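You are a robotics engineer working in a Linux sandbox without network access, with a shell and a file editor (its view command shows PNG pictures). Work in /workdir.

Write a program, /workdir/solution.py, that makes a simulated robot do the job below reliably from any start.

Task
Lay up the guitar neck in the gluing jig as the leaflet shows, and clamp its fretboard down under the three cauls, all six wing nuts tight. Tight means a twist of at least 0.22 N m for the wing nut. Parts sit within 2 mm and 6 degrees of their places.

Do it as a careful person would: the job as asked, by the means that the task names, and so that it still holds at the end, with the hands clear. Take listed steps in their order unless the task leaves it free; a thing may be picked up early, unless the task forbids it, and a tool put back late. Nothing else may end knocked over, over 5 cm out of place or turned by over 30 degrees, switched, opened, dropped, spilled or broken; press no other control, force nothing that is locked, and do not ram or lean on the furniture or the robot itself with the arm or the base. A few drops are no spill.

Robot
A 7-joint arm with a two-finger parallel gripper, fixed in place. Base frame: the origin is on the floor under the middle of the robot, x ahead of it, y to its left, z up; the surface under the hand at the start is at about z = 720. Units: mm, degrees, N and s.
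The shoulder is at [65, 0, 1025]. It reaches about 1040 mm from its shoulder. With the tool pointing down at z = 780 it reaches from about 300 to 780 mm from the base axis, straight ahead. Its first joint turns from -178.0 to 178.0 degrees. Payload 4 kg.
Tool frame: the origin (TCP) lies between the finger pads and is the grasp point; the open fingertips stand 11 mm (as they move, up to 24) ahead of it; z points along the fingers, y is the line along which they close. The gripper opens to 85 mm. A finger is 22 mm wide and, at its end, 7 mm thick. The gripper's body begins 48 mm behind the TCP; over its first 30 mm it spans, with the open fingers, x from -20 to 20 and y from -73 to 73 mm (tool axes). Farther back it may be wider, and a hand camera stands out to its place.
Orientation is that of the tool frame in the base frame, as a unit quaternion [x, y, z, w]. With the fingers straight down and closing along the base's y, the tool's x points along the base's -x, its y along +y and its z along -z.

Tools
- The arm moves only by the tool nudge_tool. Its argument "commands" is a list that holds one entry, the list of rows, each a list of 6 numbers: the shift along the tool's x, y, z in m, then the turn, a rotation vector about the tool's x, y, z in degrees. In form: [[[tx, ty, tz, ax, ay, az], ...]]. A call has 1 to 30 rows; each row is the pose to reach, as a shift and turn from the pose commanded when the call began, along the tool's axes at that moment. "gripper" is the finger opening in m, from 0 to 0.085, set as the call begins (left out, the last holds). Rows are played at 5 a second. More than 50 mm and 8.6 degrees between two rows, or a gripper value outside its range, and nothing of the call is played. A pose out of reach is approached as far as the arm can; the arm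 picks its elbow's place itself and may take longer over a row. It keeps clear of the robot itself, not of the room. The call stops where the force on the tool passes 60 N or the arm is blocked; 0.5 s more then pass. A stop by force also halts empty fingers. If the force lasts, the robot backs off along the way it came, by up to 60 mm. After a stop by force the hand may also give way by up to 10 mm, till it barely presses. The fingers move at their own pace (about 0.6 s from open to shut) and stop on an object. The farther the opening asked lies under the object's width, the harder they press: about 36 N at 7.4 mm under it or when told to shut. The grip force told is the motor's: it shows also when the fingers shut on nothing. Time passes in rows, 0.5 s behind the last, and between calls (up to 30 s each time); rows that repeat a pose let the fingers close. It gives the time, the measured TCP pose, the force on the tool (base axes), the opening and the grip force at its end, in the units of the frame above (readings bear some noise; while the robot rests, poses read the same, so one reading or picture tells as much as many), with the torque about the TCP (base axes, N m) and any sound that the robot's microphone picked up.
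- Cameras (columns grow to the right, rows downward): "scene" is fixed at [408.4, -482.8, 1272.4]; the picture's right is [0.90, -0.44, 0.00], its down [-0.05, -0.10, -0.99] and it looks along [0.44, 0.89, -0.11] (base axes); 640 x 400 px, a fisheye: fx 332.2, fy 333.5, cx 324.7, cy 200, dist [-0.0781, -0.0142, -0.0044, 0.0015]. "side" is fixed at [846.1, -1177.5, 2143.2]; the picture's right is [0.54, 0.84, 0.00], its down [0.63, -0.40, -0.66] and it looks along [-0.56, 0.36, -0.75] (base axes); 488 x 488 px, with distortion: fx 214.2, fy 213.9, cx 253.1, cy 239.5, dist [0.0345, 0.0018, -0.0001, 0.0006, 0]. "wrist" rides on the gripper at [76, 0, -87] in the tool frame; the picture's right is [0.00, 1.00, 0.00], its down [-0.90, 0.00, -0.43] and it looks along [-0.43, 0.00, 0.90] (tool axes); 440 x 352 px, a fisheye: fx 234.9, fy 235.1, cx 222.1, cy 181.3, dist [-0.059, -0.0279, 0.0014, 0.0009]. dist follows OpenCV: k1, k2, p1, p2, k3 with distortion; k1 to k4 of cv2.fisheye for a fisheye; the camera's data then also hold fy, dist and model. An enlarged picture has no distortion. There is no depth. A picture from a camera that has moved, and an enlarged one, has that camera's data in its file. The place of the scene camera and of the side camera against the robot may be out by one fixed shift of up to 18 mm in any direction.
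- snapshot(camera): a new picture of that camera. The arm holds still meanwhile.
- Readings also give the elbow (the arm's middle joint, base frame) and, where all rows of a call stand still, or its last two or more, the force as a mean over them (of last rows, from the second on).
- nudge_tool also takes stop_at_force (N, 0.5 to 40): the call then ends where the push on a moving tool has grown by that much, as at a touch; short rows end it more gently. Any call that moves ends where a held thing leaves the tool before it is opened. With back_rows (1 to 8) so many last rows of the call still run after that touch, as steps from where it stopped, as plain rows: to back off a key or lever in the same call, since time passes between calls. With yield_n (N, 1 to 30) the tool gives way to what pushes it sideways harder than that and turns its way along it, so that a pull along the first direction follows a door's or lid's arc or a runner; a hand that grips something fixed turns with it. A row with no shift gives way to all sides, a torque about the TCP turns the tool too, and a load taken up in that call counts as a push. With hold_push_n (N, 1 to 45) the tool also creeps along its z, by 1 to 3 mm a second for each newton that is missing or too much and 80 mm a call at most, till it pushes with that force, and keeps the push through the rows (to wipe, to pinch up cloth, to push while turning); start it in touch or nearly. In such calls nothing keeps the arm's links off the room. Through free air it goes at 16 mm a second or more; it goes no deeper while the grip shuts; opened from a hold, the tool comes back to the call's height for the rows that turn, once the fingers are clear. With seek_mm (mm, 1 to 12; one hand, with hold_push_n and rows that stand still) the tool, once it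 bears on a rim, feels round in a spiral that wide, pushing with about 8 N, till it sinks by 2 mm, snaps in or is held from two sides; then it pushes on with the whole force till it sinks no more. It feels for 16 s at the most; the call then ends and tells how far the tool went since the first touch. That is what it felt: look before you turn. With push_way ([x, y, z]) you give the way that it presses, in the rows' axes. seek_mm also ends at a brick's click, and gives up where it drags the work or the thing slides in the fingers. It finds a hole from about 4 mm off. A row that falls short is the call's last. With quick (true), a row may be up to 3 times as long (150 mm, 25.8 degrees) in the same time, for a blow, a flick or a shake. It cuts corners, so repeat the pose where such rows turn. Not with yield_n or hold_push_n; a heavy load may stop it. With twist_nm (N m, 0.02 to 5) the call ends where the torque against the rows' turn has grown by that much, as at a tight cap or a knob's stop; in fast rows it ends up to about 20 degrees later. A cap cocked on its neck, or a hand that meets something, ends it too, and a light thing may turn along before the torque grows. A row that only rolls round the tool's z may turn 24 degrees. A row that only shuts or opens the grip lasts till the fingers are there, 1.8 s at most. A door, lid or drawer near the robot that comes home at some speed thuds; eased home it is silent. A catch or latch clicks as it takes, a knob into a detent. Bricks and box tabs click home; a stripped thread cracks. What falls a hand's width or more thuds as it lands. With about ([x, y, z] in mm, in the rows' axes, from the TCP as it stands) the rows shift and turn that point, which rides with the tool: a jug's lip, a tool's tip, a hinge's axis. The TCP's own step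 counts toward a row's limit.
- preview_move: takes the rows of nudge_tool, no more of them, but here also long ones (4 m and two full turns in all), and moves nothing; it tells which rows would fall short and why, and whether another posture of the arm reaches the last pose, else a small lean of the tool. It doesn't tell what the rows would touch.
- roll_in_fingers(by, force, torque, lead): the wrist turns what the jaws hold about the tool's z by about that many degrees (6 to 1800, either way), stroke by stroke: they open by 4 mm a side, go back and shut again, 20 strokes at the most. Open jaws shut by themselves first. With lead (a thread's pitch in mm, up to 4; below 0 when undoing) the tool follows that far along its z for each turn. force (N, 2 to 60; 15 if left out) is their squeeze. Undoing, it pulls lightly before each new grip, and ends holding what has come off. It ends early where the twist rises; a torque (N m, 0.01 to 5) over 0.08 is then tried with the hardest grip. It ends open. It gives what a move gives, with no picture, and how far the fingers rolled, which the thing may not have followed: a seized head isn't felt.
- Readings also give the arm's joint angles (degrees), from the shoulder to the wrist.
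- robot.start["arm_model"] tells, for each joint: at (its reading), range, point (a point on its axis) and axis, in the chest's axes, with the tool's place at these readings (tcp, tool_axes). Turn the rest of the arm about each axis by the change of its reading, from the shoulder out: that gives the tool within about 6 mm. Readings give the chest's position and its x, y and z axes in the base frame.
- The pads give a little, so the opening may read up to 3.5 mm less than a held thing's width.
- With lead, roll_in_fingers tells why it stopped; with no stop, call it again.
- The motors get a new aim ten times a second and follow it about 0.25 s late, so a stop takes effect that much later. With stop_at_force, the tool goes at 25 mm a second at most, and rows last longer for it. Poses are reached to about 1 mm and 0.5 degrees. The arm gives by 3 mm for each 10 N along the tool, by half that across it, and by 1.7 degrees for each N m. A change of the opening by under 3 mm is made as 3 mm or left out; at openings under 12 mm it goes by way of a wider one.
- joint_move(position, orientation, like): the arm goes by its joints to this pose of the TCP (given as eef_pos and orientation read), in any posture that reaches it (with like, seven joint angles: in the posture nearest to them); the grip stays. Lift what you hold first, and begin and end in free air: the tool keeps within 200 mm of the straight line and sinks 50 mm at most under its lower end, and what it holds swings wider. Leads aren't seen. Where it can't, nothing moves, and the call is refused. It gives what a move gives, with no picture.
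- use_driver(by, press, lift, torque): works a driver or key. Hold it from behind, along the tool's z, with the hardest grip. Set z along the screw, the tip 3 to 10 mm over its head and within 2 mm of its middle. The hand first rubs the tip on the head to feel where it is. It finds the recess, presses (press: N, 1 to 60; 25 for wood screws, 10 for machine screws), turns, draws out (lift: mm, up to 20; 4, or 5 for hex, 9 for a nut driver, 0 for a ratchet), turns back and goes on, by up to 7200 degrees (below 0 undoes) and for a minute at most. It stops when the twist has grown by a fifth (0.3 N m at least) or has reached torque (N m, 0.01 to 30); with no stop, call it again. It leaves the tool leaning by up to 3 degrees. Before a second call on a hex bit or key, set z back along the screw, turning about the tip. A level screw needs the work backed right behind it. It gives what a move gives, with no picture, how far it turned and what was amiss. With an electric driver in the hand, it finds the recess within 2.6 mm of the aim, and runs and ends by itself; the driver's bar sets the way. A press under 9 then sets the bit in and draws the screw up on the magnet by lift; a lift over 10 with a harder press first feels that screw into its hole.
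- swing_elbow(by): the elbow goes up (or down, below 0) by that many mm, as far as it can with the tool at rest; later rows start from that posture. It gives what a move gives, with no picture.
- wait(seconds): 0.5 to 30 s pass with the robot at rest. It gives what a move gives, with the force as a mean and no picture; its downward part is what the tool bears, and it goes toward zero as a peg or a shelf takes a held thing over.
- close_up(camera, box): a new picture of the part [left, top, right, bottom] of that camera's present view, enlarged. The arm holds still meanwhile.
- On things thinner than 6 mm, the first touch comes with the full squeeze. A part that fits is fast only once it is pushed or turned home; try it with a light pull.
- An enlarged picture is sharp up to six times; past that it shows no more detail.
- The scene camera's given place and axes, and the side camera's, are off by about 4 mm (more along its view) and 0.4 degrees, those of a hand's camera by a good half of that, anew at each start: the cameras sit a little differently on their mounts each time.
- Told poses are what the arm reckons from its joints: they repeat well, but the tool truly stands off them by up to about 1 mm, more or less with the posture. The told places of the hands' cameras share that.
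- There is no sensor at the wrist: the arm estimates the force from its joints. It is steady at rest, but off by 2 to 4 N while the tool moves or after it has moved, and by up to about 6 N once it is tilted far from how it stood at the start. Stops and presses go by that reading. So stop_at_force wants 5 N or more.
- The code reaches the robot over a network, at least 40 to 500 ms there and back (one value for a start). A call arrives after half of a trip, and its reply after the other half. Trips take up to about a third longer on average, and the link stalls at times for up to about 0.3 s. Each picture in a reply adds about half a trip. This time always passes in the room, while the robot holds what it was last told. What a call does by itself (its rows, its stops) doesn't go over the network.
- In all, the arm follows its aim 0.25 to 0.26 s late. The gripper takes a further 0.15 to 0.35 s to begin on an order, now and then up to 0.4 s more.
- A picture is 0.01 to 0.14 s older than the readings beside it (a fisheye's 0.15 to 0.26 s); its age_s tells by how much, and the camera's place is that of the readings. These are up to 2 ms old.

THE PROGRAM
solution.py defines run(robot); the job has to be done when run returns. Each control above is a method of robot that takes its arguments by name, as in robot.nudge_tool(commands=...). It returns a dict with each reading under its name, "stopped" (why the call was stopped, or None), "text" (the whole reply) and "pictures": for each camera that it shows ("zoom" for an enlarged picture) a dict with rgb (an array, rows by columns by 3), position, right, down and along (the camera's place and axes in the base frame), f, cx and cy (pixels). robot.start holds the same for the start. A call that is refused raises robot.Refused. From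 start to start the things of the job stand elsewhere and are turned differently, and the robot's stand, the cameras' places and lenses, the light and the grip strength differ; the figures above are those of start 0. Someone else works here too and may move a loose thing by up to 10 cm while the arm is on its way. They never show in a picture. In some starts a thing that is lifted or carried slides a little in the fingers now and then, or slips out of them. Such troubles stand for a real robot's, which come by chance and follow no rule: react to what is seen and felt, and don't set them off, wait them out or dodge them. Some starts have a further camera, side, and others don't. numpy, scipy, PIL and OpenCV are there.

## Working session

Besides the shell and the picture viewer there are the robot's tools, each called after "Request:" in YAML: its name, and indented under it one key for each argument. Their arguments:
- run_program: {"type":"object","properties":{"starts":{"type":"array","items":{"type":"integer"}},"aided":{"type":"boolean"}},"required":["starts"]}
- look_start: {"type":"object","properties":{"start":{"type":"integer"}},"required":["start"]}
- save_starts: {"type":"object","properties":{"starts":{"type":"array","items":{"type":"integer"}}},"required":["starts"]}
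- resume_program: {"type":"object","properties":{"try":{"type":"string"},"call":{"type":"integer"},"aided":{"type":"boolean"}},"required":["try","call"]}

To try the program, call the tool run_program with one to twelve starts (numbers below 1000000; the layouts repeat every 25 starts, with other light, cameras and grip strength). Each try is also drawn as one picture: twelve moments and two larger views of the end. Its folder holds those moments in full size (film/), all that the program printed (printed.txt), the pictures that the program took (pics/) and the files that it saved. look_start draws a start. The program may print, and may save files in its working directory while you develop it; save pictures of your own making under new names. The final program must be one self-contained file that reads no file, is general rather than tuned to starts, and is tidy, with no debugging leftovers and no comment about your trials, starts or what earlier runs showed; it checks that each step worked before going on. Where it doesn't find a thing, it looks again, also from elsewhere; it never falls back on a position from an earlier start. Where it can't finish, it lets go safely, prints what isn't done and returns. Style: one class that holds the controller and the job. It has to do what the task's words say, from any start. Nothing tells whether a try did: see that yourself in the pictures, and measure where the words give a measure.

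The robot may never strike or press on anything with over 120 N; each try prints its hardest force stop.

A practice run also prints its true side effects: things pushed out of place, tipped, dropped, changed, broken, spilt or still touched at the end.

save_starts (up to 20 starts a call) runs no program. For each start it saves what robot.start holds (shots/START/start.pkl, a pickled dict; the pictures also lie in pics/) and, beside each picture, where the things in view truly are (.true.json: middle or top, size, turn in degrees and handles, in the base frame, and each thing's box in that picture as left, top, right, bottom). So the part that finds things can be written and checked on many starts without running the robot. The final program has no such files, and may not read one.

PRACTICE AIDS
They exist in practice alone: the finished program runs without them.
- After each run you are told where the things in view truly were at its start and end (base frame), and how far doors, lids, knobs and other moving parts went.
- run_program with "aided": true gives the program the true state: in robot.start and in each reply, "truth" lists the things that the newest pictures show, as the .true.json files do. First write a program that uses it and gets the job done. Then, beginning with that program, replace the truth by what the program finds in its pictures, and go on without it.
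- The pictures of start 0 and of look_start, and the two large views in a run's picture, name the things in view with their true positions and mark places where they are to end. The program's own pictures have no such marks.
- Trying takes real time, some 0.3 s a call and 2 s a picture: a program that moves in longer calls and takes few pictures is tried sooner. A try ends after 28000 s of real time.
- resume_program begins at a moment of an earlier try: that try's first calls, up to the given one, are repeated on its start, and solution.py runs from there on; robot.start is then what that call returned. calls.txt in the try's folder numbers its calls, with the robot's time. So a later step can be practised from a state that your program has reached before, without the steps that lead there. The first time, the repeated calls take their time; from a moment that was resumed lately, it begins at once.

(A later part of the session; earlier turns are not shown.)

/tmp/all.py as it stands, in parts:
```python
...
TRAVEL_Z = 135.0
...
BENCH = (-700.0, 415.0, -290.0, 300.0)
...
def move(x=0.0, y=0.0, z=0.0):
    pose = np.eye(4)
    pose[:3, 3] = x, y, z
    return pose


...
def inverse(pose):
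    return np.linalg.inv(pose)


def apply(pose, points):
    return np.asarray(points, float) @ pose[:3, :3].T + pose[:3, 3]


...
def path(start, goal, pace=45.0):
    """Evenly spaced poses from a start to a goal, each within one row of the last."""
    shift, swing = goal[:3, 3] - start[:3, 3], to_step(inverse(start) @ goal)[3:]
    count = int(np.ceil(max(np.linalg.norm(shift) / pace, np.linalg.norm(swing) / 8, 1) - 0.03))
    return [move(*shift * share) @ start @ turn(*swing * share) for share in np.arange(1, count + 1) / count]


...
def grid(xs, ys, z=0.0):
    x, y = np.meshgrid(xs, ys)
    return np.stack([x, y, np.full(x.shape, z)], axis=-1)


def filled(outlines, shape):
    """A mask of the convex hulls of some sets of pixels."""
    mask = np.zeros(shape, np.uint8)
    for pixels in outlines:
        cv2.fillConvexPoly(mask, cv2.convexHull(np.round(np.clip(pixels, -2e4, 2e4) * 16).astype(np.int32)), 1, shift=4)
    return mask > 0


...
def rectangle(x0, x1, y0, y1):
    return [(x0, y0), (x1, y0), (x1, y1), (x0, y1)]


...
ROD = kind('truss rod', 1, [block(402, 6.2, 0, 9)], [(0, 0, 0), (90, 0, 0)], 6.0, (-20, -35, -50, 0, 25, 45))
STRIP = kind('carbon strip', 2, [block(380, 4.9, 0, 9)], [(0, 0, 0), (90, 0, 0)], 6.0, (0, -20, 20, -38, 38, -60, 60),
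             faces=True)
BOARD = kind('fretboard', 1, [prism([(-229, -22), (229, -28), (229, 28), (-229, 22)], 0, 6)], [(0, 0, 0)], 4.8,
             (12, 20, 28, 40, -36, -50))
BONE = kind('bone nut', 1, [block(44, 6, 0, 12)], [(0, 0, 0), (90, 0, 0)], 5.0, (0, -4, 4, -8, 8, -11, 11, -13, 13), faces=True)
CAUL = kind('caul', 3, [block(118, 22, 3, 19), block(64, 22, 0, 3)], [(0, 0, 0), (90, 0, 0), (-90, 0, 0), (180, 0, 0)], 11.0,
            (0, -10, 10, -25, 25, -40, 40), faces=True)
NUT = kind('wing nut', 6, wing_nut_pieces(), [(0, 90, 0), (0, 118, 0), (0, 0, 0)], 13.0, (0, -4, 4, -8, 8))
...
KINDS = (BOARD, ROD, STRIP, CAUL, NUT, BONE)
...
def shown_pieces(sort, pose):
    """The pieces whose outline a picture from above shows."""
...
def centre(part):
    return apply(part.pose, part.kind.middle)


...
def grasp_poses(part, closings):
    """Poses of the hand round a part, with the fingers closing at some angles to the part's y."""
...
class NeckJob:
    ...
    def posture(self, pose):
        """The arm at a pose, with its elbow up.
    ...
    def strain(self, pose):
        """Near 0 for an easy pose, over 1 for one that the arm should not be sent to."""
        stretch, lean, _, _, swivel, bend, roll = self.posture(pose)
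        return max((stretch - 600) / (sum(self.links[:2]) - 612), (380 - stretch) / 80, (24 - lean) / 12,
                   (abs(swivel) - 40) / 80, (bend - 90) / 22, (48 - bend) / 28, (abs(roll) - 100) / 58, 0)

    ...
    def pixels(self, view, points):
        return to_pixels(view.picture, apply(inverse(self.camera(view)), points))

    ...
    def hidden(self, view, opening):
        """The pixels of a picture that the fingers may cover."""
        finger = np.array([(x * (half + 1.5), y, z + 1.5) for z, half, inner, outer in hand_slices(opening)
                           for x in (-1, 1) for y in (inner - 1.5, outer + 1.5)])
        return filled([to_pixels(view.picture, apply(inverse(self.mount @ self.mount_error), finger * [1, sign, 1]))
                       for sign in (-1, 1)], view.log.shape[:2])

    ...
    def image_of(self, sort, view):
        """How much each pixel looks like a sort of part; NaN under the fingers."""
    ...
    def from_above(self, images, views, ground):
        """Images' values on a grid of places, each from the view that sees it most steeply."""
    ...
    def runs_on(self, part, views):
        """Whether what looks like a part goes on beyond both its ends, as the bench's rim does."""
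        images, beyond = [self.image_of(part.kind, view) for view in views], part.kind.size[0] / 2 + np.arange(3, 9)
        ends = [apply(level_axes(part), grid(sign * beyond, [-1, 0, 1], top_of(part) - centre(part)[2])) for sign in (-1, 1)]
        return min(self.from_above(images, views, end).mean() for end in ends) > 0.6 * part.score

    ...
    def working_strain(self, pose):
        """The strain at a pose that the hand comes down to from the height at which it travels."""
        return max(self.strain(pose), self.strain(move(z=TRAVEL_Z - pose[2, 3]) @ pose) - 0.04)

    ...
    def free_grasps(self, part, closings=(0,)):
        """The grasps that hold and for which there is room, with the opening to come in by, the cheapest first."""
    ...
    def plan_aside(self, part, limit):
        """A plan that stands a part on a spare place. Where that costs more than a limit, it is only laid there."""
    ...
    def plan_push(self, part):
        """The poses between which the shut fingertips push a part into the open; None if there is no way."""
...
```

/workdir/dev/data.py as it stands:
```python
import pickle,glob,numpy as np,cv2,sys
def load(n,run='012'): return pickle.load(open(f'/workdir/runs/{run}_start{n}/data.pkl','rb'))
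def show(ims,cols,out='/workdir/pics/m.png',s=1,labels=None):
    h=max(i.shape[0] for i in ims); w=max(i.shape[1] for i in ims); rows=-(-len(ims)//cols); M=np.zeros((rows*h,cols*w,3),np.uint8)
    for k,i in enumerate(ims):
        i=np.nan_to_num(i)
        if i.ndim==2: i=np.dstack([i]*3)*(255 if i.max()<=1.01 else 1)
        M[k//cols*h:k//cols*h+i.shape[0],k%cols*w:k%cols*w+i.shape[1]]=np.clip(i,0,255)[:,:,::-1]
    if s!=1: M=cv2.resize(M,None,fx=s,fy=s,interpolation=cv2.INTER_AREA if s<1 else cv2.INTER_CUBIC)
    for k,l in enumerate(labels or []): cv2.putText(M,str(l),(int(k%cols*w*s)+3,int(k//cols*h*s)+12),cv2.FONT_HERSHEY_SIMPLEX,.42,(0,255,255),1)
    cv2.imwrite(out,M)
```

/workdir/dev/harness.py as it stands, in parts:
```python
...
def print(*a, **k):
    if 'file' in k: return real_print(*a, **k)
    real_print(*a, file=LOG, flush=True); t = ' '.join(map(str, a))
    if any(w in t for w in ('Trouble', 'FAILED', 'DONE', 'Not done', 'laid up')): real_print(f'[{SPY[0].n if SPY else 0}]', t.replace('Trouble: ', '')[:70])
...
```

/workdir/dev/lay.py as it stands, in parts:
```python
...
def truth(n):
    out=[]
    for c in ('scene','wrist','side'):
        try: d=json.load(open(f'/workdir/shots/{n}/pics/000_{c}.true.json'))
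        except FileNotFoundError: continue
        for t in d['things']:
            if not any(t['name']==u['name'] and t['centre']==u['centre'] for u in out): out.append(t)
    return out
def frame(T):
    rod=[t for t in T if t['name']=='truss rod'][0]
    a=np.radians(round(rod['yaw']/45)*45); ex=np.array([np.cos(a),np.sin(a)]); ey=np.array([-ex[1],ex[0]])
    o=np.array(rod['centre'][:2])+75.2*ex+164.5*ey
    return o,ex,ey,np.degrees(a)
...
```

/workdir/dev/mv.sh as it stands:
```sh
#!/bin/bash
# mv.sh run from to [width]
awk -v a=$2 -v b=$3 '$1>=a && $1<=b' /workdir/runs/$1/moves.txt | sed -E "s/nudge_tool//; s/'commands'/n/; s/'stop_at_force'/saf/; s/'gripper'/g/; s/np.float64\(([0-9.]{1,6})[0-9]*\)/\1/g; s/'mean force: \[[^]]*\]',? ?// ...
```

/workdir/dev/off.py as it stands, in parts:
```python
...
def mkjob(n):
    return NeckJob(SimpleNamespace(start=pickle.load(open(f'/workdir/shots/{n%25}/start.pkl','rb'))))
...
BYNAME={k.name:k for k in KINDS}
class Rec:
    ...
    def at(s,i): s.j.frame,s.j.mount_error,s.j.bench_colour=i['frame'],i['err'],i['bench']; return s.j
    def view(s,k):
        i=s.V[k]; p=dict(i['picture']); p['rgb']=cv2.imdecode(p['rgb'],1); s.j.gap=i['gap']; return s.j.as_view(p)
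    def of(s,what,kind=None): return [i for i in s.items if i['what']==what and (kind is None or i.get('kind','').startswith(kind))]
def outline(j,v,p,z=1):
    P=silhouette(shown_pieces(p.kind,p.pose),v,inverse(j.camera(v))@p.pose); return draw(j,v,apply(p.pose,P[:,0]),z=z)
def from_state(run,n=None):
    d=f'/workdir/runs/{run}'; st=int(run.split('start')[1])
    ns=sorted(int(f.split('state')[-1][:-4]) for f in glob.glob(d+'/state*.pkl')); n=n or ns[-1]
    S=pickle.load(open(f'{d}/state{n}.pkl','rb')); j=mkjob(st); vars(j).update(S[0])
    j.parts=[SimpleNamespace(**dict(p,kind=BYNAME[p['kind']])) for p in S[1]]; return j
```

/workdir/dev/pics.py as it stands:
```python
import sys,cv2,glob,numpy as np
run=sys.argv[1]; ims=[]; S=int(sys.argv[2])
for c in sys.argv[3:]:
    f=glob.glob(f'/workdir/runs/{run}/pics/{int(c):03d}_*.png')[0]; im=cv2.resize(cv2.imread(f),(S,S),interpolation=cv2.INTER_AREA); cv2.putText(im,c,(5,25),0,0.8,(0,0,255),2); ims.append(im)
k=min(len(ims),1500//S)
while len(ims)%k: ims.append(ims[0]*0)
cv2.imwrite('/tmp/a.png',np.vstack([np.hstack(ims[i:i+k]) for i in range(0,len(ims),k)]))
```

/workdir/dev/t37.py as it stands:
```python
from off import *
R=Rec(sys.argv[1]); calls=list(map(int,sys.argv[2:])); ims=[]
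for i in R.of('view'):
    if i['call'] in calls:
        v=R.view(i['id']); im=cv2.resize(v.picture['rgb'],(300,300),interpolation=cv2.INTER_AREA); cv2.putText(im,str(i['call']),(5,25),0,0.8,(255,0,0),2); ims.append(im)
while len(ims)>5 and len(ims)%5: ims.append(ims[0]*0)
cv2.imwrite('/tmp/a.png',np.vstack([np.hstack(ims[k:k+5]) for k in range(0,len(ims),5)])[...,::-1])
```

Request:
resume_program:
  try: "047_start19"
  call: 59
  aided: true

```text
start 19: the program ran to its end; ended at 141 s after 1 calls; force stops 0; side effects: neck rod is still touched; picture: runs/052_start19/film.png
truly, at the start (base frame, mm): truss rod middle [316.0, 429.0, 733.0], turned -45.0 degrees; carbon strip middle [340.0, 453.0, 733.0], turned -45.0 degrees; carbon strip middle [364.0, 477.0, 733.0], turned -45.0 degrees; slotted fretboard middle [276.0, 390.0, 731.0], turned -45.0 degrees; bone nut middle [696.0, 263.0, 726.0], turned 82.0 degrees; cork-faced caul middle [549.0, 281.0, 729.0], turned -121.0 degrees; cork-faced caul middle [582.0, 105.0, 729.0], turned 123.0 degrees; cork-faced caul middle [516.0, 161.0, 729.0], turned 130.0 degrees; wing nut middle [-37.0, 633.0, 727.0], turned -41.0 degrees; wing nut middle [146.0, 643.0, 729.0], turned -155.0 degrees; wing nut middle [24.0, 749.0, 727.0], turned -65.0 degrees; wing nut middle [104.0, 779.0, 727.0], turned 16.0 degrees; wing nut middle [-18.0, 692.0, 727.0], turned 117.0 degrees; wing nut middle [58.0, 566.0, 726.0], turned -76.0 degrees
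truly, at the end (base frame, mm): truss rod middle [478.0, 500.0, 761.0], turned -45.0 degrees; carbon strip middle [340.0, 453.0, 733.0], turned -45.0 degrees; carbon strip middle [364.0, 477.0, 733.0], turned -45.0 degrees; slotted fretboard middle [276.0, 390.0, 731.0], turned -45.0 degrees; bone nut middle [696.0, 263.0, 726.0], turned 82.0 degrees; cork-faced caul middle [549.0, 281.0, 729.0], turned -121.0 degrees; cork-faced caul middle [582.0, 105.0, 729.0], turned 123.0 degrees; cork-faced caul middle [516.0, 161.0, 729.0], turned 130.0 degrees; wing nut middle [-37.0, 633.0, 727.0], turned -41.0 degrees; wing nut middle [146.0, 643.0, 729.0], turned -155.0 degrees; wing nut middle [24.0, 749.0, 727.0], turned -65.0 degrees; wing nut middle [104.0, 779.0, 727.0], turned 16.0 degrees; wing nut middle [-18.0, 692.0, 727.0], turned 117.0 degrees; wing nut middle [58.0, 566.0, 726.0], turned -76.0 degrees; leaflet middle [579.0, 671.0, 853.0], turned -49.0 degrees
[-36.    0.6  65. ] [ 0.1 -0.1  0.4] [-0.09, 0.26, 0.07] 6.0 None
[([-9.7, 0.3, 41.6], 1)]
```

```bash
cd /workdir/runs; grep -h "   along" 02[0-9]*/log.txt 03*/log.txt 04*/log.txt 2>/dev/null | awk '{print $2, int($3*2+100)/2-50}' | sort -k1,1n -k2,2n | uniq -c | tr '\n' ';'; echo; grep -h "   short" 02[0-9]*/log.txt 03*/log.txt 04*/log.txt | awk '{print int($2*2+100)/2-50}' | sort -n | uniq -c | tr '\n' ';'
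cd ../dev; python3 - <<'EOF'
from off import *
rows=[]
for run,calls in (('049_start15',(203,252,256,179)),('049_start18',(158,))):
    R=Rec(run)
    for i in R.of('settle'):
        if i['call'] in calls:
            j=R.at(i); sort=BYNAME[i['kind']]; v=R.view(i['views'][0]); p=SimpleNamespace(kind=sort,pose=i['result'],score=i['score'])
            im=outline(j,v,p); L=np.nan_to_num(j.image_of(sort,v))
            mask=filled([j.pixels(v,apply(p.pose,pc)) for pc in shown_pieces(sort,p.pose)],L.shape)
            print(run,i['call'],[np.percentile(t[mask],[10,50,90]).round(2).tolist() for t in v.tones], 'rgb',np.median(v.picture['rgb'][mask],axis=0), 'bench',np.exp(j.bench_colour)-8, 'runs_on',j.runs_on(p,[R.view(k) for k in i['views']]))
            rows.append(np.vstack([cv2.resize(im,(250,250)),cv2.resize(np.dstack([L*255]*3).astype(np.uint8),(250,250))]))
cv2.imwrite('/tmp/a.png',np.hstack(rows)[...,::-1])
EOF
```

```text
      1 4 -6.5;      1 4 -1;     11 4 -0.5;     56 4 0;     43 4 0.5;     15 4 1;      2 4 1.5;      3 4 3.5;      4 4 4;      3 8 7.5;      3 8 8;      1 8 8.5;
      8 -0.5;     79 0;     38 0.5;      1 1;049_start15 179 [[-0.74, -0.5, 0.02], [0.0, 0.57, 0.81], [-0.07, -0.06, 0.0]] rgb [200. 130. 126.] bench [119.14 134.69 129.91] runs_on False
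049_start15 179 [[-0.52, -0.09, 0.01], [-0.01, 0.17, 0.71], [-0.07, -0.0, 0.01]] rgb [226. 224. 202.] bench [119.14 134.69 129.91] runs_on False
049_start15 203 [[-0.06, 0.06, 0.13], [0.11, 0.13, 0.21], [0.12, 0.18, 0.23]] rgb [255. 249. 191.] bench [119.14 134.69 129.91] runs_on False
049_start15 252 [[-0.05, 0.06, 0.09], [0.1, 0.11, 0.15], [0.06, 0.12, 0.22]] rgb [255. 254. 210.] bench [119.14 134.69 129.91] runs_on False
049_start15 256 [[-0.01, 0.09, 0.14], [0.1, 0.11, 0.18], [0.08, 0.13, 0.19]] rgb [255. 254. 208.] bench [119.14 134.69 129.91] runs_on False
049_start18 158 [[0.18, 0.23, 0.27], [0.05, 0.06, 0.07], [-0.16, -0.15, -0.1]] rgb [246. 253. 254.] bench [103.41 107.62  91.49] runs_on True
```

View /tmp/a.png

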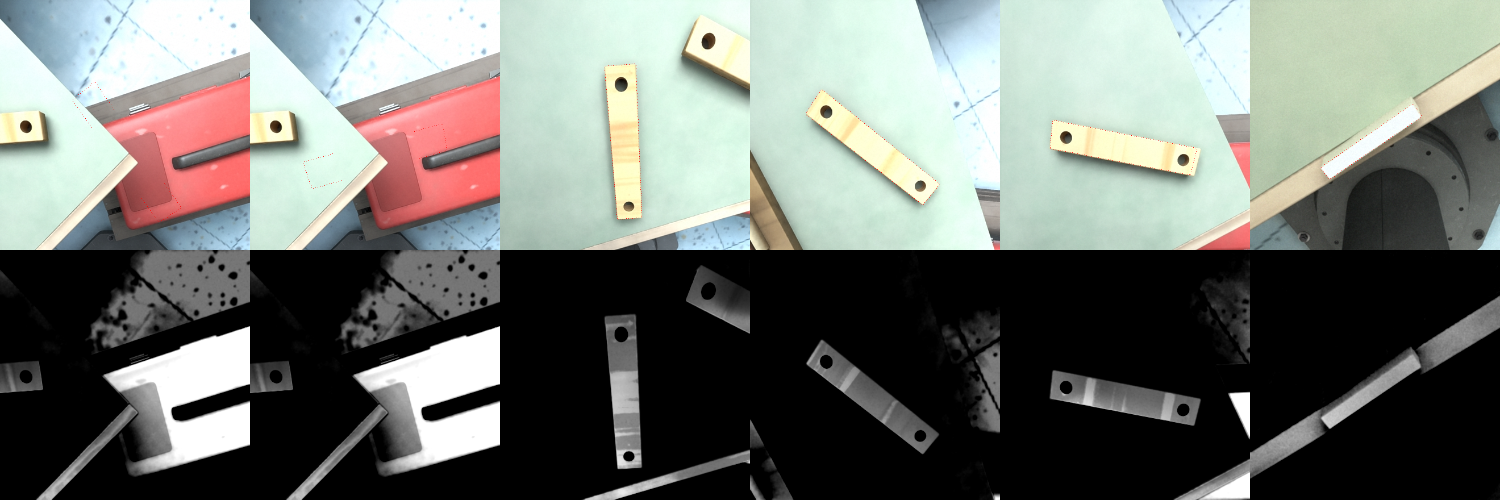

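```bash
cd /workdir; python3 - <<'EOF'
import cv2,numpy as np
ims=[cv2.resize(cv2.imread(f),(500,440)) for f in ('shots/21/pics/000_side.png','shots/20/pics/000_side.png','shots/23/pics/000_side.png','shots/21/pics/000_scene.png','shots/20/pics/000_scene.png','shots/0/pics/000_scene.png')]
cv2.imwrite('/tmp/a.png',np.vstack([np.hstack(ims[:3]),np.hstack(ims[3:])]))
import pickle
s=pickle.load(open('shots/21/start.pkl','rb')); print(s['text'][:1500]); print(s['arm_model']['range'])
EOF
cat runs/*/moves.txt | grep -o "\] gap [0-9.]* [0-9.]* \[[-0-9]*, [-0-9]*, [-0-9]*" | sed 's/.*\[//' | awk -F', ' '$1>88{k=int($1/4)*4; n[k]++; if(!(k in m)||$2<m[k])m[k]=$2} END{for(k in n)print k,n[k],m[k]}' | sort -n | tr '\n' ';'; dev/mv.sh 027_start31 546 551 230;  dev/mv.sh 027_start35 736 741 230
```

```text
clock: 0.0
eef_pos: [-60.8, 417.3, 1098.1]
orientation: [0.0, 1.0, 0.0, 0.0]
wrist_force: [0.0, 0.0, 0.0]
ft_torque: [0.0, 0.0, 0.0]
finger_gap: 85.2
grip_force: 0.2
joint angles: [90.7, 18.2, -22.2, 76.4, 6.8, 86.7, 67.7]
elbow: [64.0, 129.0, 1425.0]
chest position: [0.1, 0.0, 1024.9]
chest axes: [[1.0, 0.0, 0.0], [0.0, 1.0, 0.0], [0.0, 0.0, 1.0]]
[[-175.0, 175.0], [-126.0, 126.0], [-175.0, 175.0], [2.0, 145.0], [-175.0, 175.0], [-117.0, 117.0], [-175.0, 175.0]]
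88 302 15;92 268 12;96 260 15;100 242 16;104 119 36;108 258 -50;112 16 41;116 2 -81;128 3 -78;132 1 -38;136 51 -67;140 33 -68;156 5 -67;172 11 -76;176 3 -73;546 1251.9  {n: 8,g: 0.085} p [-510.7,-260.0,241.7] F [1.5,-0.6,-2.2] T [0.25,0.13,-0.12] gap 84.7 0.0 [104,41,-3,62,11,72,-64]
548 1253.3  {n: 9,g: 0.085} p [-485.9,-258.0,242.1] F [1.1,-2.1,-1.5] T [0.41,0.14,-0.21] gap 84.7 0.1 [103,38,-3,68,11,69,-64] stopped in row 3: the arm was blocked (arm near the robot's body); the commanded pose is now the measu
549 1258.1  {n: 21,g: 0.085} p [287.1,-69.4,243.0] F [-0.5,0.4,-0.8] T [0.12,0.04,-0.26] gap 84.7 0.0 [14,37,2,70,-7,64,35] None ['stops so far: 1']
550 1259.3  {n: 3} p [287.2,-69.1,242.3] F [-1.1,0.1,0.5] T [0.18,-0.07,-0.19] gap 84.7 0.1 [14,37,2,70,-7,64,35] None ['stops so far: 1']
551 1260.5  {n: 3} p [289.5,-69.8,241.4] F [-1.3,0.4,-1.7] T [0.11,-0.02,-0.19] gap 84.7 0.1 [14,38,2,70,-7,64,35] None ['stops so far: 1']
736 1629.2  {n: 8,g: 0.085} p [-509.8,-260.2,241.9] F [0.2,1.4,1.6] T [-0.14,0.18,-0.13] gap 85.1 0.1 [110,53,18,40,-7,83,-54]
738 1631.7  {n: 9,g: 0.085} p [-379.9,-259.1,242.4] F [1.6,0.9,1.1] T [-0.18,0.23,-0.01] gap 85.1 0.0 [101,36,8,73,3,65,-51] stopped in row 6: the arm was blocked (arm near the robot's body); the commanded pose is now the measured
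739 1636.2  {n: 19,g: 0.085} p [287.2,-69.8,240.4] F [0.2,0.0,2.4] T [-0.06,0.23,-0.1] gap 85.1 0.2 [25,41,9,64,-11,67,30] None ['stops so far: 1']
740 1637.5  {n: 3} p [287.9,-71.2,241.0] F [0.8,1.1,1.8] T [-0.2,0.33,-0.09] gap 85.1 0.0 [25,40,9,64,-11,67,31] None ['stops so far: 1']
741 1638.7  {n: 3} p [289.5,-69.3,242.3] F [0.3,1.7,1.4] T [-0.28,0.2,-0.15] gap 85.1 0.0 [24,40,9,64,-11,67,30] None ['stops so far: 1']
```

View /tmp/a.png

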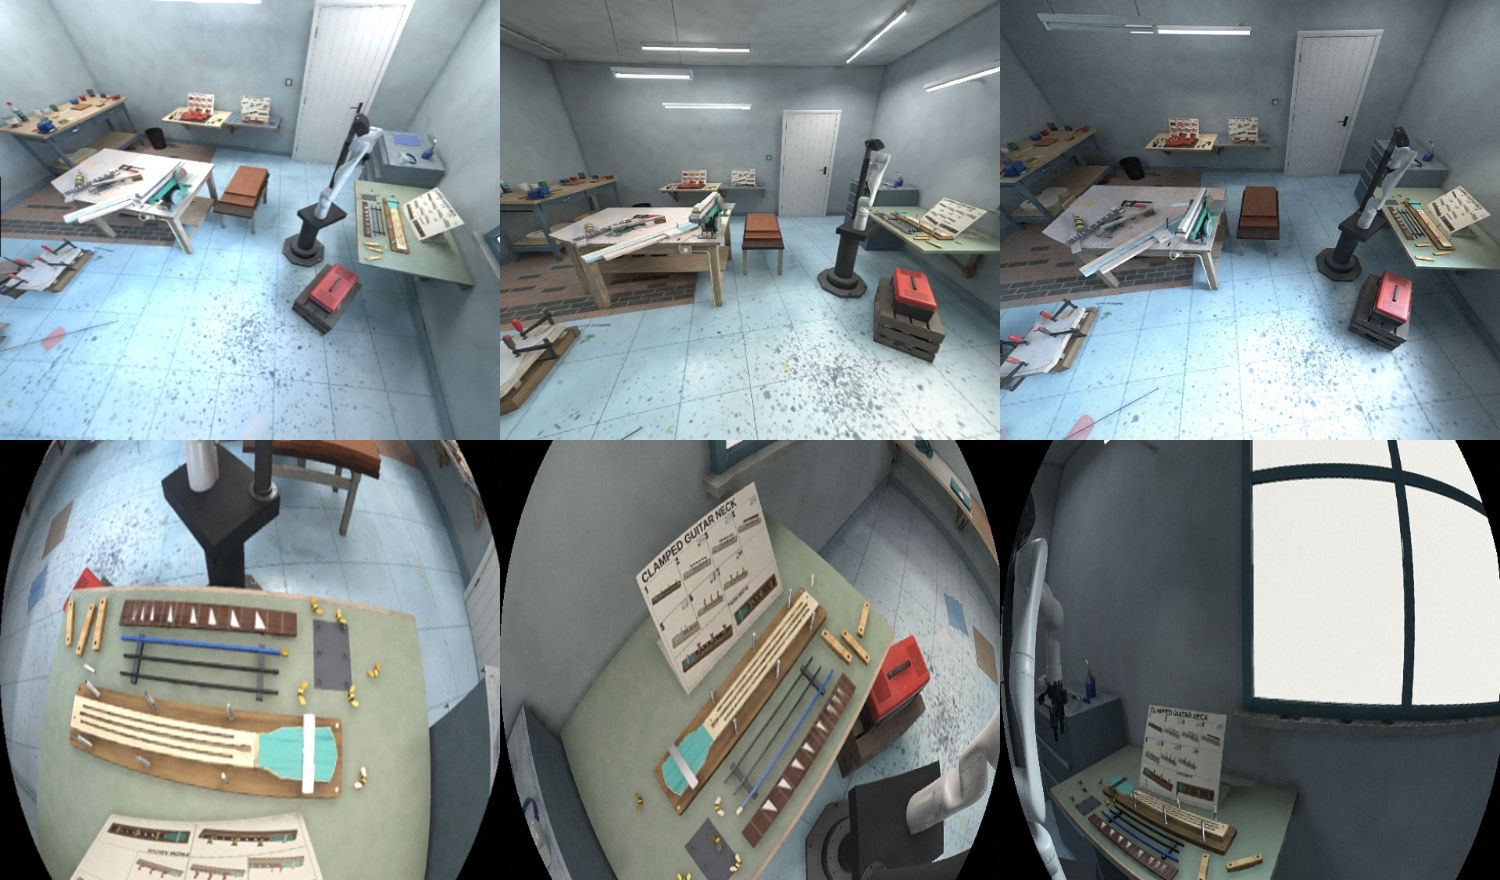

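```bash
cd /workdir/dev; cat exp_data.py; cat > t47.py <<'EOF'
from off import *
import os
from multiprocessing import Pool
TN={'truss rod':ROD,'carbon strip':STRIP,'slotted fretboard':BOARD,'bone nut':BONE,'cork-faced caul':CAUL,'wing nut':NUT}
def one(run):
    R=Rec(run); out={}
    for i in R.of('settle'):
        j=R.at(i); sort=BYNAME[i['kind']]; p=SimpleNamespace(kind=sort,pose=i['result'])
        T=[apply(inverse(j.frame),t['centre']) for t in R.V[i['views'][0]]['truth'] if TN.get(t['name']) is sort]
        if not T or min(np.linalg.norm(t-centre(p)) for t in T)>(14 if sort is ROD else 5): continue
        v=R.view(i['views'][0]); j.image_of(sort,v)
        mask=filled([j.pixels(v,apply(p.pose,pc)) for pc in shown_pieces(sort,p.pose)],v.hidden.shape)&~v.hidden
        out.setdefault(sort.name,[]).append((i['score'],i['share'],[round(float(np.median(t[mask])),2) for t in v.tones],np.median(v.picture['rgb'][mask],axis=0).astype(int).tolist()))
    return run,{k:min(o) for k,o in out.items()}
runs=sorted(r for r in os.listdir('/workdir/runs') if r[:3] in('027','036','049') and os.path.exists(f'/workdir/runs/{r}/rec.pkl') and r!='049_start21')
with Pool(os.cpu_count()) as P: res=P.map(one,runs)
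for k in KINDS:
    print(k.name)
    for o,run in sorted((r[k.name],run) for run,r in res if k.name in r)[:4]: print('  ',run,round(o[0],2),round(o[1],2),*o[2:])
    A=np.array([r[k.name][2] for run,r in res if k.name in r]); print('   range',A.min(0),A.max(0))
EOF
nproc; time python3 t47.py
```

```text
def run(robot):
    spy = Spy(robot); job = NeckJob(spy); spy.job = job; data = {}
    def keep(name, v): data[name] = dict(picture=v.picture, truth=spy.truth, tool=job.measured)
    m = job.match_jig
    def mj(v):
        r = m(v); print('match', round(r[0], 2)); keep(f'over{len(data)}', v); return r
    job.match_jig = mj
    try:
        job.find_jig(); data['frame'] = job.frame; allt = list(spy.truth)
        print('rod', true_parts(job, spy.truth, 'truss rod'))
        for k, (x, y) in enumerate([(290, -10), (10, -10), (-250, -10), (-510, -10), (-510, -200), (-250, -200), (10, -200), (290, -200)]):
            keep(f'sur{k}', job.look((x, y, 10), 310, 330, side=90)); allt += spy.truth
        for k, (x, side, lean, dist) in enumerate([(190, 90, 10, 260), (190, 0, 0, 170), (190, 180, 20, 170), (0, 90, 0, 170), (-195, 180, 0, 170), (-195, 0, 20, 170), (-195, 90, 10, 260)]):
            keep(f'cal{k}', job.look((x, 0, 40), 130, dist, side=side, lean=lean))
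        seen = []
        for name, p, yaw, tilt in sorted(true_parts(job, allt), key=lambda t: t[1][0]):
            if name not in ('wing nut', 'bone nut', 'cork-faced caul') or any(n == name and np.linalg.norm(p - q) < 3 for n, q in seen): continue
            seen.append((name, p)); size = 160 if 'caul' in name else 80
            keep(f'{name[:4]}{len(seen)}a', job.look(p, size, 220 if 'caul' in name else 190))
            if name != 'cork-faced caul': keep(f'{name[:4]}{len(seen)}b', job.look(p, size, 190, side=job.outward(p) + 60, lean=25, slant=25))
    except Exception: traceback.print_exc(file=__import__('sys').stdout)
    pickle.dump(data, open('data.pkl', 'wb')); print('clock', spy.clock)
2
fretboard
   036_start55 0.87 0.85 [-0.59, 0.32, 0.04] [90, 68, 59]
   049_start18 0.88 0.88 [-0.57, 0.32, 0.03] [85, 64, 51]
   036_start58 0.88 0.99 [-0.58, 0.32, 0.03] [91, 70, 59]
   027_start31 0.88 0.9 [-0.61, 0.33, 0.04] [84, 61, 51]
   range [-0.62  0.31  0.03] [-0.55  0.34  0.05]
truss rod
   027_start36 0.79 0.86 [-0.11, -0.14, -0.43] [88, 116, 176]
   027_start25 0.8 0.9 [-0.02, -0.16, -0.43] [100, 146, 233]
   027_start35 0.81 0.9 [-0.02, -0.15, -0.44] [114, 136, 190]
   036_start51 0.82 0.82 [-0.04, -0.17, -0.45] [103, 132, 195]
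   range [-0.11 -0.26 -0.55] [-0.02 -0.14 -0.43]
carbon strip
   036_start52 0.35 0.73 [-0.94, 0.04, -0.12] [55, 54, 51]
   027_start35 0.46 0.78 [-0.23, 0.06, -0.08] [134, 126, 115]
   027_start25 0.5 0.81 [-0.2, 0.06, -0.09] [113, 124, 135]
   027_start33 0.52 0.77 [-0.26, 0.07, -0.09] [111, 103, 91]
   range [-0.94  0.04 -0.14] [-0.2   0.08 -0.08]
caul
   049_start15 0.07 0.41 [0.0, 0.0, -0.0] [255, 255, 254]
   036_start50 0.37 0.98 [0.07, 0.11, 0.1] [255, 254, 206]
   036_start58 0.51 0.99 [0.09, 0.19, 0.16] [247, 220, 160]
   027_start30 0.63 0.97 [0.12, 0.16, 0.14] [248, 227, 172]
   range [ 0.  0. -0.] [0.17 0.26 0.21]
wing nut
   027_start33 0.26 0.22 [-0.05, 0.01, 0.01] [101, 104, 68]
   036_start60 0.29 0.24 [-0.13, 0.01, 0.01] [124, 125, 89]
   036_start58 0.31 0.2 [-0.62, 0.23, 0.67] [99, 87, 33]
   036_start55 0.55 0.99 [0.0, 0.02, 0.12] [250, 253, 202]
   range [-0.62  0.01  0.01] [0.01 0.31 0.71]
bone nut
   049_start18 0.48 0.9 [0.2, 0.08, -0.15] [255, 255, 254]
   036_start50 0.6 1.0 [0.2, 0.09, -0.11] [235, 240, 241]
   027_start30 0.66 0.96 [0.26, 0.09, -0.11] [252, 255, 255]
   049_start15 0.71 0.9 [0.25, 0.11, -0.07] [255, 255, 255]
   range [ 0.2   0.02 -0.16] [ 0.56  0.2  -0.01]
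real	0m32.666s
user	0m50.031s
sys	0m3.043s
```

```bash
cd /workdir/dev; python3 t37.py 049_start15 181 183 185 187 189 191 193 195 250 252 254 256 334 336 338; ./mv.sh 049_start15 249 256 150;  ./mv.sh 049_start15 333 336 150
```

```text
249 497.2  {n: 12,g: 0.085} p [332.4,-43.8,134.5] F [1.1,-0.7,0.2] T [-0.11,0.28,0.09] gap 85.3 0.0 [21,43,-1,80,1,47,0]
251 500.3  {n: 12,g: 0.085} p [431.7,-90.0,102.1] F [1.4,-0.6,-0.5] T [-0.09,0.46,-0.16] gap 85.3 0.0 [-17,56,-32,75,2,50,80]
253 504.1  {n: 14,g: 0.085} p [316.3,-229.9,135.4] F [1.6,0.6,0.1] T [-0.24,0.45,-0.1] gap 85.3 0.1 [14,25,0,116,-1,28,1]
255 507.2  {n: 12,g: 0.085} p [408.8,-288.4,102.1] F [1.8,-2.5,-1.1] T [0.12,0.54,0.16] gap 85.3 0.0 [-41,42,-34,109,-5,34,92]
333 637.1  {n: 11,g: 0.085} p [317.3,-229.9,135.2] F [1.2,-1.2,-1.1] T [0.14,0.21,-0.02] gap 85.3 0.0 [37,27,32,117,-28,32,28]
335 640.2  {n: 12,g: 0.085} p [410.2,-287.7,102.5] F [0.7,-2.1,-3.1] T [0.32,0.23,-0.09] gap 85.3 0.0 [-22,37,-6,109,-34,40,119]
```

View /tmp/a.png

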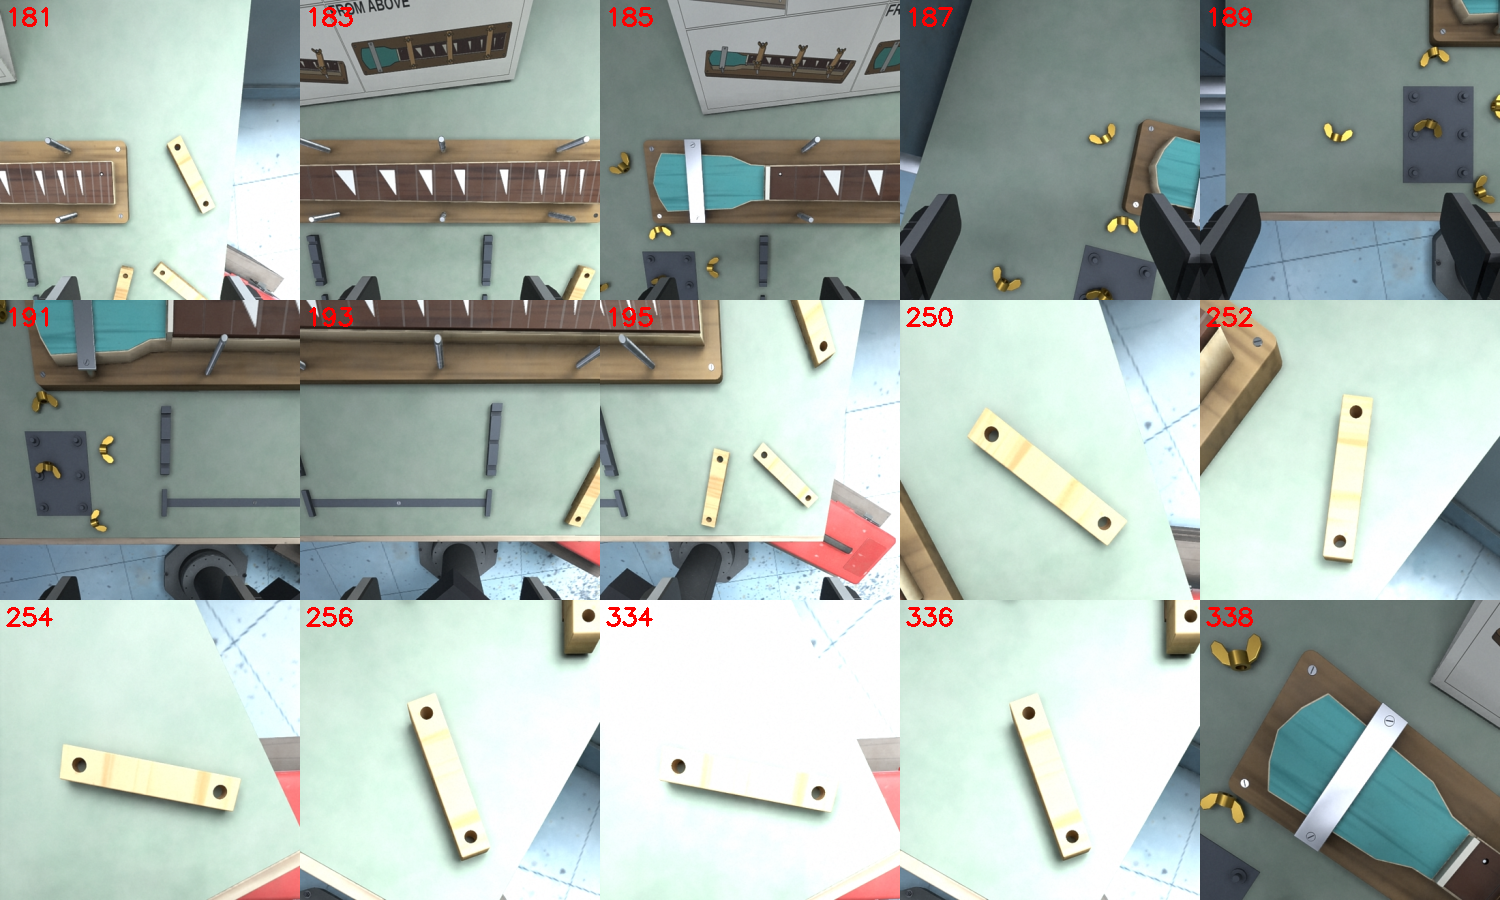

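```bash
cd /workdir; cat > solution.py <<'EOF'
import numpy as np
def run(robot):
    def z(t,box=(150,60,290,200)):
        p=robot.close_up(camera='wrist',box=list(box))['pictures']['zoom']; print(t,np.percentile(p['rgb'][...,1],[5,25,50]),(p['rgb'].min(-1)>250).mean().round(2), {k:v for k,v in p.items() if k not in('rgb','position','right','down','along','f','cx','cy')})
    def s(t):
        p=robot.snapshot(camera='wrist')['pictures']['wrist']['rgb']; print(t,np.percentile(p[60:200,150:290,1],[5,25,50]),p.mean().round())
    z('a'); z('b'); z('c'); robot.wait(seconds=1); z('1s'); robot.wait(seconds=3); z('3s'); s('snap'); z('after snap'); s('snap'); s('snap'); z('again'); z('big',(60,10,390,340)); z('small',(190,100,260,170))
EOF
dev/mv.sh 049_start15 329 334 150; python3 dev/t37.py 049_start15 330 2>/dev/null; cd dev; python3 - <<'EOF'
from off import *
R=Rec('049_start15')
print([(i['call'],int(np.median(R.view(i['id']).picture['rgb'][...,1]))) for i in R.of('view') if 240<i['call']<345])
EOF
```

```text
329 630.5  {n: 12,g: 0.085} p [364.6,-321.4,135.4] F [2.1,-0.6,-2.1] T [-0.02,0.32,-0.13] gap 85.3 0.0 [9,21,11,124,-10,25,11]
331 633.6  {n: 12,g: 0.085} p [441.4,-399.5,102.5] F [0.1,-0.3,-2.3] T [-0.03,0.15,-0.04] gap 85.3 0.0 [-54,37,-28,116,-16,32,106]
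333 637.1  {n: 11,g: 0.085} p [317.3,-229.9,135.2] F [1.2,-1.2,-1.1] T [0.14,0.21,-0.02] gap 85.3 0.0 [37,27,32,117,-28,32,28]
[(242, 176), (244, 191), (246, 198), (248, 215), (250, 240), (252, 245), (254, 237), (256, 253), (258, 250), (260, 252), (262, 208), (264, 164), (266, 130), (268, 120), (270, 124), (272, 128), (274, 164), (276, 209), (278, 189), (280, 206), (282, 164), (284, 189), (286, 153), (288, 188), (290, 152), (292, 201), (294, 250), (296, 217), (298, 246), (300, 242), (302, 210), (304, 153), (306, 133), (308, 121), (310, 114), (312, 128), (314, 152), (316, 196), (318, 191), (320, 226), (322, 159), (324, 192), (326, 175), (328, 194), (330, 237), (332, 219), (334, 255), (336, 254), (338, 118), (340, 126), (342, 197), (344, 151)]
```

Request:
resume_program:
  try: "049_start15"
  call: 333
  aided: true

```text
start 15: the program ran to its end; ended at 644 s after 14 calls; force stops 0; side effects: none; picture: runs/053_start15/film.png
truly, at the start (base frame, mm): truss rod middle [245.0, 429.0, 733.0], turned -45.0 degrees; carbon strip middle [270.0, 453.0, 733.0], turned -45.0 degrees; carbon strip middle [294.0, 477.0, 733.0], turned -45.0 degrees; slotted fretboard middle [206.0, 390.0, 731.0], turned -45.0 degrees; bone nut middle [448.0, 278.0, 726.0], turned -175.0 degrees; cork-faced caul middle [672.0, 249.0, 729.0], turned 165.0 degrees; cork-faced caul middle [440.0, 186.0, 729.0], turned 120.0 degrees; cork-faced caul middle [534.0, 121.0, 729.0], turned 4.0 degrees; wing nut middle [-82.0, 739.0, 727.0], turned 119.0 degrees; wing nut middle [76.0, 721.0, 727.0], turned -33.0 degrees; wing nut middle [118.0, 829.0, 727.0], turned 179.0 degrees; wing nut middle [94.0, 614.0, 727.0], turned 42.0 degrees; wing nut middle [8.0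, 661.0, 728.0], turned -61.0 degrees; wing nut middle [0.0, 553.0, 727.0], turned 65.0 degrees
truly, at the end (base frame, mm): truss rod middle [412.0, 494.0, 755.0], turned -45.0 degrees; carbon strip middle [411.0, 475.0, 755.0], turned -45.0 degrees; carbon strip middle [431.0, 495.0, 755.0], turned -45.0 degrees; slotted fretboard middle [421.0, 486.0, 763.0], turned -45.0 degrees; bone nut middle [255.0, 650.0, 763.0], turned 135.0 degrees; cork-faced caul middle [672.0, 249.0, 729.0], turned 165.0 degrees; cork-faced caul middle [295.0, 612.0, 775.0], turned 135.0 degrees; cork-faced caul middle [534.0, 121.0, 729.0], turned 4.0 degrees; wing nut middle [-82.0, 739.0, 727.0], turned 119.0 degrees; wing nut middle [76.0, 721.0, 727.0], turned -33.0 degrees; wing nut middle [118.0, 829.0, 727.0], turned 179.0 degrees; wing nut middle [94.0, 614.0, 727.0], turned 42.0 degrees; wing nut middle [8.0, 661.0, 728.0], turned -61.0 degrees; wing nut middle [0.0, 553.0, 727.0], turned 65.0 degrees
truly, parts that move: tool box lid turns from 0 (shut) to 105 (open) degrees: -0 at the start, -0 to -0 on the way, -0 at the end
a [153. 187. 201.] 0.0 {'age_s': 0.179}
b [169. 206. 221.] 0.0 {'age_s': 0.195}
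c [173. 211. 226.] 0.0 {'age_s': 0.182}
1s [161. 196. 210.] 0.0 {'age_s': 0.195}
3s [167. 203. 218.] 0.0 {'age_s': 0.208}
snap [186. 240. 251.] 169.0
after snap [181. 220. 237.] 0.0 {'age_s': 0.185}
snap [177. 228. 240.] 163.0
snap [193. 248. 254.] 173.0
again [160. 195. 209.] 0.0 {'age_s': 0.182}
big [ 36.  65. 131.] 0.0 {'age_s': 0.192}
small [108. 212. 219.] 0.0 {'age_s': 0.202}
```

```bash
cd /workdir/dev; cat > t48.py <<'EOF'
from off import *
ims=[]
for run in ('036_start50','036_start51','036_start53','036_start57','036_start58','036_start61','049_start15','049_start16','049_start18'):
    R=Rec(run); i=R.of('spot')[0]; j=R.at(i); V=[R.view(k) for k in i['views']]
    g=grid(np.arange(-760,500,2.5),np.arange(180,-350,-2.5),0)
    top=np.dstack([j.from_above([v.picture['rgb'][...,c].astype(np.float32) for v in V],V,g) for c in range(3)]).astype(np.uint8).copy()
    cv2.rectangle(top,(int((BENCH[0]+760)/2.5),0),(int((BENCH[1]+760)/2.5),int((180-BENCH[2])/2.5)),(255,0,255),1); ims.append(top)
cv2.imwrite('/tmp/a.png',np.vstack([np.hstack(ims[k:k+3]) for k in (0,3,6)])[...,::-1])
EOF
python3 t48.py; python3 - <<'EOF'
from off import *
A={}
for n in range(24):
    T=truth(n); o,ex,ey,a=frame(T)
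    for t in T:
        if t['name'] in('bone nut','cork-faced caul','wing nut'): A.setdefault(t['name'],[]).append(((np.array(t['centre'][:2])-o)@ex,(np.array(t['centre'][:2])-o)@ey,np.linalg.norm(t['centre'][:2]-mkjob(n).shoulder[:2])))
for k,v in A.items(): v=np.array(v); print(k,len(v),v.min(0).round(),v.max(0).round())
EOF
```

```text
bone nut 23 [ -23. -288.  249.] [386.  47. 804.]
cork-faced caul 72 [ 186. -274.  353.] [384.  80. 726.]
wing nut 142 [-576. -294.  318.] [-114.   61.  839.]
```

View /tmp/a.png

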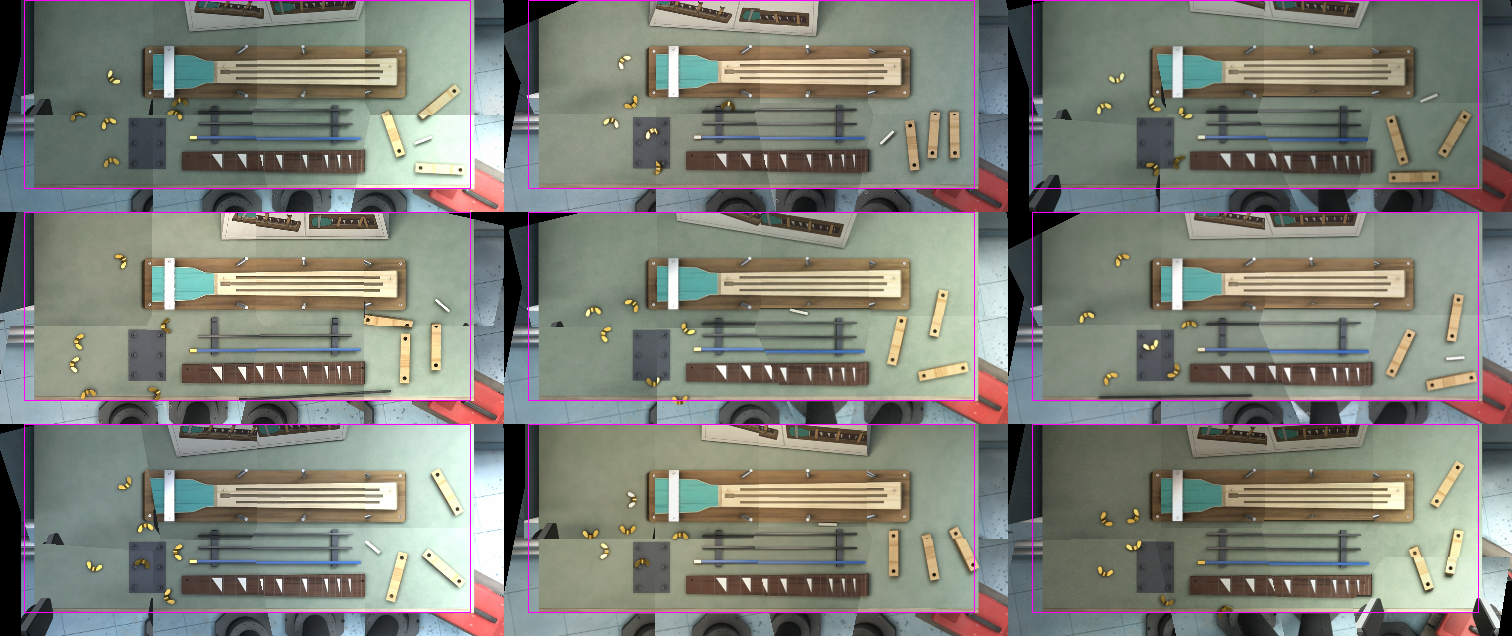

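```bash
cd /workdir/dev; cat > t49.py <<'EOF'
from off import *
for n in range(24):
    T=truth(n); o,ex,ey,a=frame(T)
    for t in T:
        if t['name']=='bone nut':
            r=np.linalg.norm(t['centre'][:2]-mkjob(n).shoulder[:2])
            if r<380 or r>700: print(n,round((np.array(t['centre'][:2])-o)@ex),round((np.array(t['centre'][:2])-o)@ey),round(r),t['yaw']-a,t['tilt'])
R=Rec('049_start18'); i=[i for i in R.of('settle') if i['call']==158][0]
j=from_state('049_start18',152); p=SimpleNamespace(kind=BONE,pose=i['result'],placed=False); j.parts=[q for q in j.parts if q.kind is not BONE]+[p]
G=list(grasp_poses(p,(0,90))); G.sort(key=lambda g:j.working_strain(g.pose))
for g in G[:5]: print(g.closing,g.offset,round(j.strain(g.pose),2),round(j.working_strain(g.pose),2),j.posture(g.pose).round(),j.posture(move(z=TRAVEL_Z-g.pose[2,3])@g.pose).round())
print(len(j.free_grasps(p)),len(j.free_grasps(p,(0,90))),len(j.free_grasps(p,range(0,180,15))))
pl=j.plan_aside(p,4.5); print(pl and (pl.cost,pl.grasp.closing,pl.grasp.cost)); print(j.plan_push(p))
EOF
python3 t49.py; python3 pics.py 047_start18 300 1150 1152 1154 1156 1158 1161 1165 1169 1172 1175; ls ../runs/047_start18/pics | sort -n | tail -24 | tr '\n' ' '
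```

```text
4 75 -288 249 -84.0 0
7 343 -52 804 49.0 0
9 252 -243 365 -75.0 0
17 326 47 701 161.0 0
18 160 -282 289 -87.0 0
0 0 0 0 [442.  52. -55.  70.  24.  58. -13.] [446.  39. -55.  56.  22.  71. -19.]
0 -4 0 0 [439.  52. -54.  70.  25.  58. -13.] [443.  39. -54.  56.  22.  70. -19.]
0 4 0 0 [446.  52. -55.  69.  24.  59. -13.] [449.  39. -55.  56.  21.  71. -19.]
0 -8 0 0 [435.  52. -54.  71.  25.  57. -13.] [439.  38. -54.  57.  22.  70. -19.]
0 8 0 0 [449.  52. -55.  69.  24.  59. -13.] [453.  40. -55.  55.  21.  72. -19.]
45 73 102
(np.float64(1.2214026909890205), 90, np.float64(1.0424270424476223))
(array([[   0.48,   -0.87,    0.13,  169.01],
       [  -0.84,   -0.5 ,   -0.22, -297.62],
       [   0.26,    0.  ,   -0.97,   29.01],
       [   0.  ,    0.  ,    0.  ,    1.  ]]), array([[   0.48,   -0.87,    0.13,  148.76],
       [  -0.84,   -0.5 ,   -0.22, -262.54],
       [   0.26,    0.  ,   -0.97,   29.01],
       [   0.  ,    0.  ,    0.  ,    1.  ]]))
1212_zoom.json 1212_zoom.png 1214_zoom.json 1214_zoom.png 1216_zoom.json 1216_zoom.png 1219_zoom.json 1219_zoom.png 1221_zoom.json 1221_zoom.png 1225_zoom.json 1225_zoom.png 1229_zoom.json 1229_zoom.png 1232_zoom.json 1232_zoom.png 1235_zoom.json 1235_zoom.png 1237_zoom.json 1237_zoom.png 1239_zoom.json 1239_zoom.png 1241_zoom.json 1241_zoom.png 
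```

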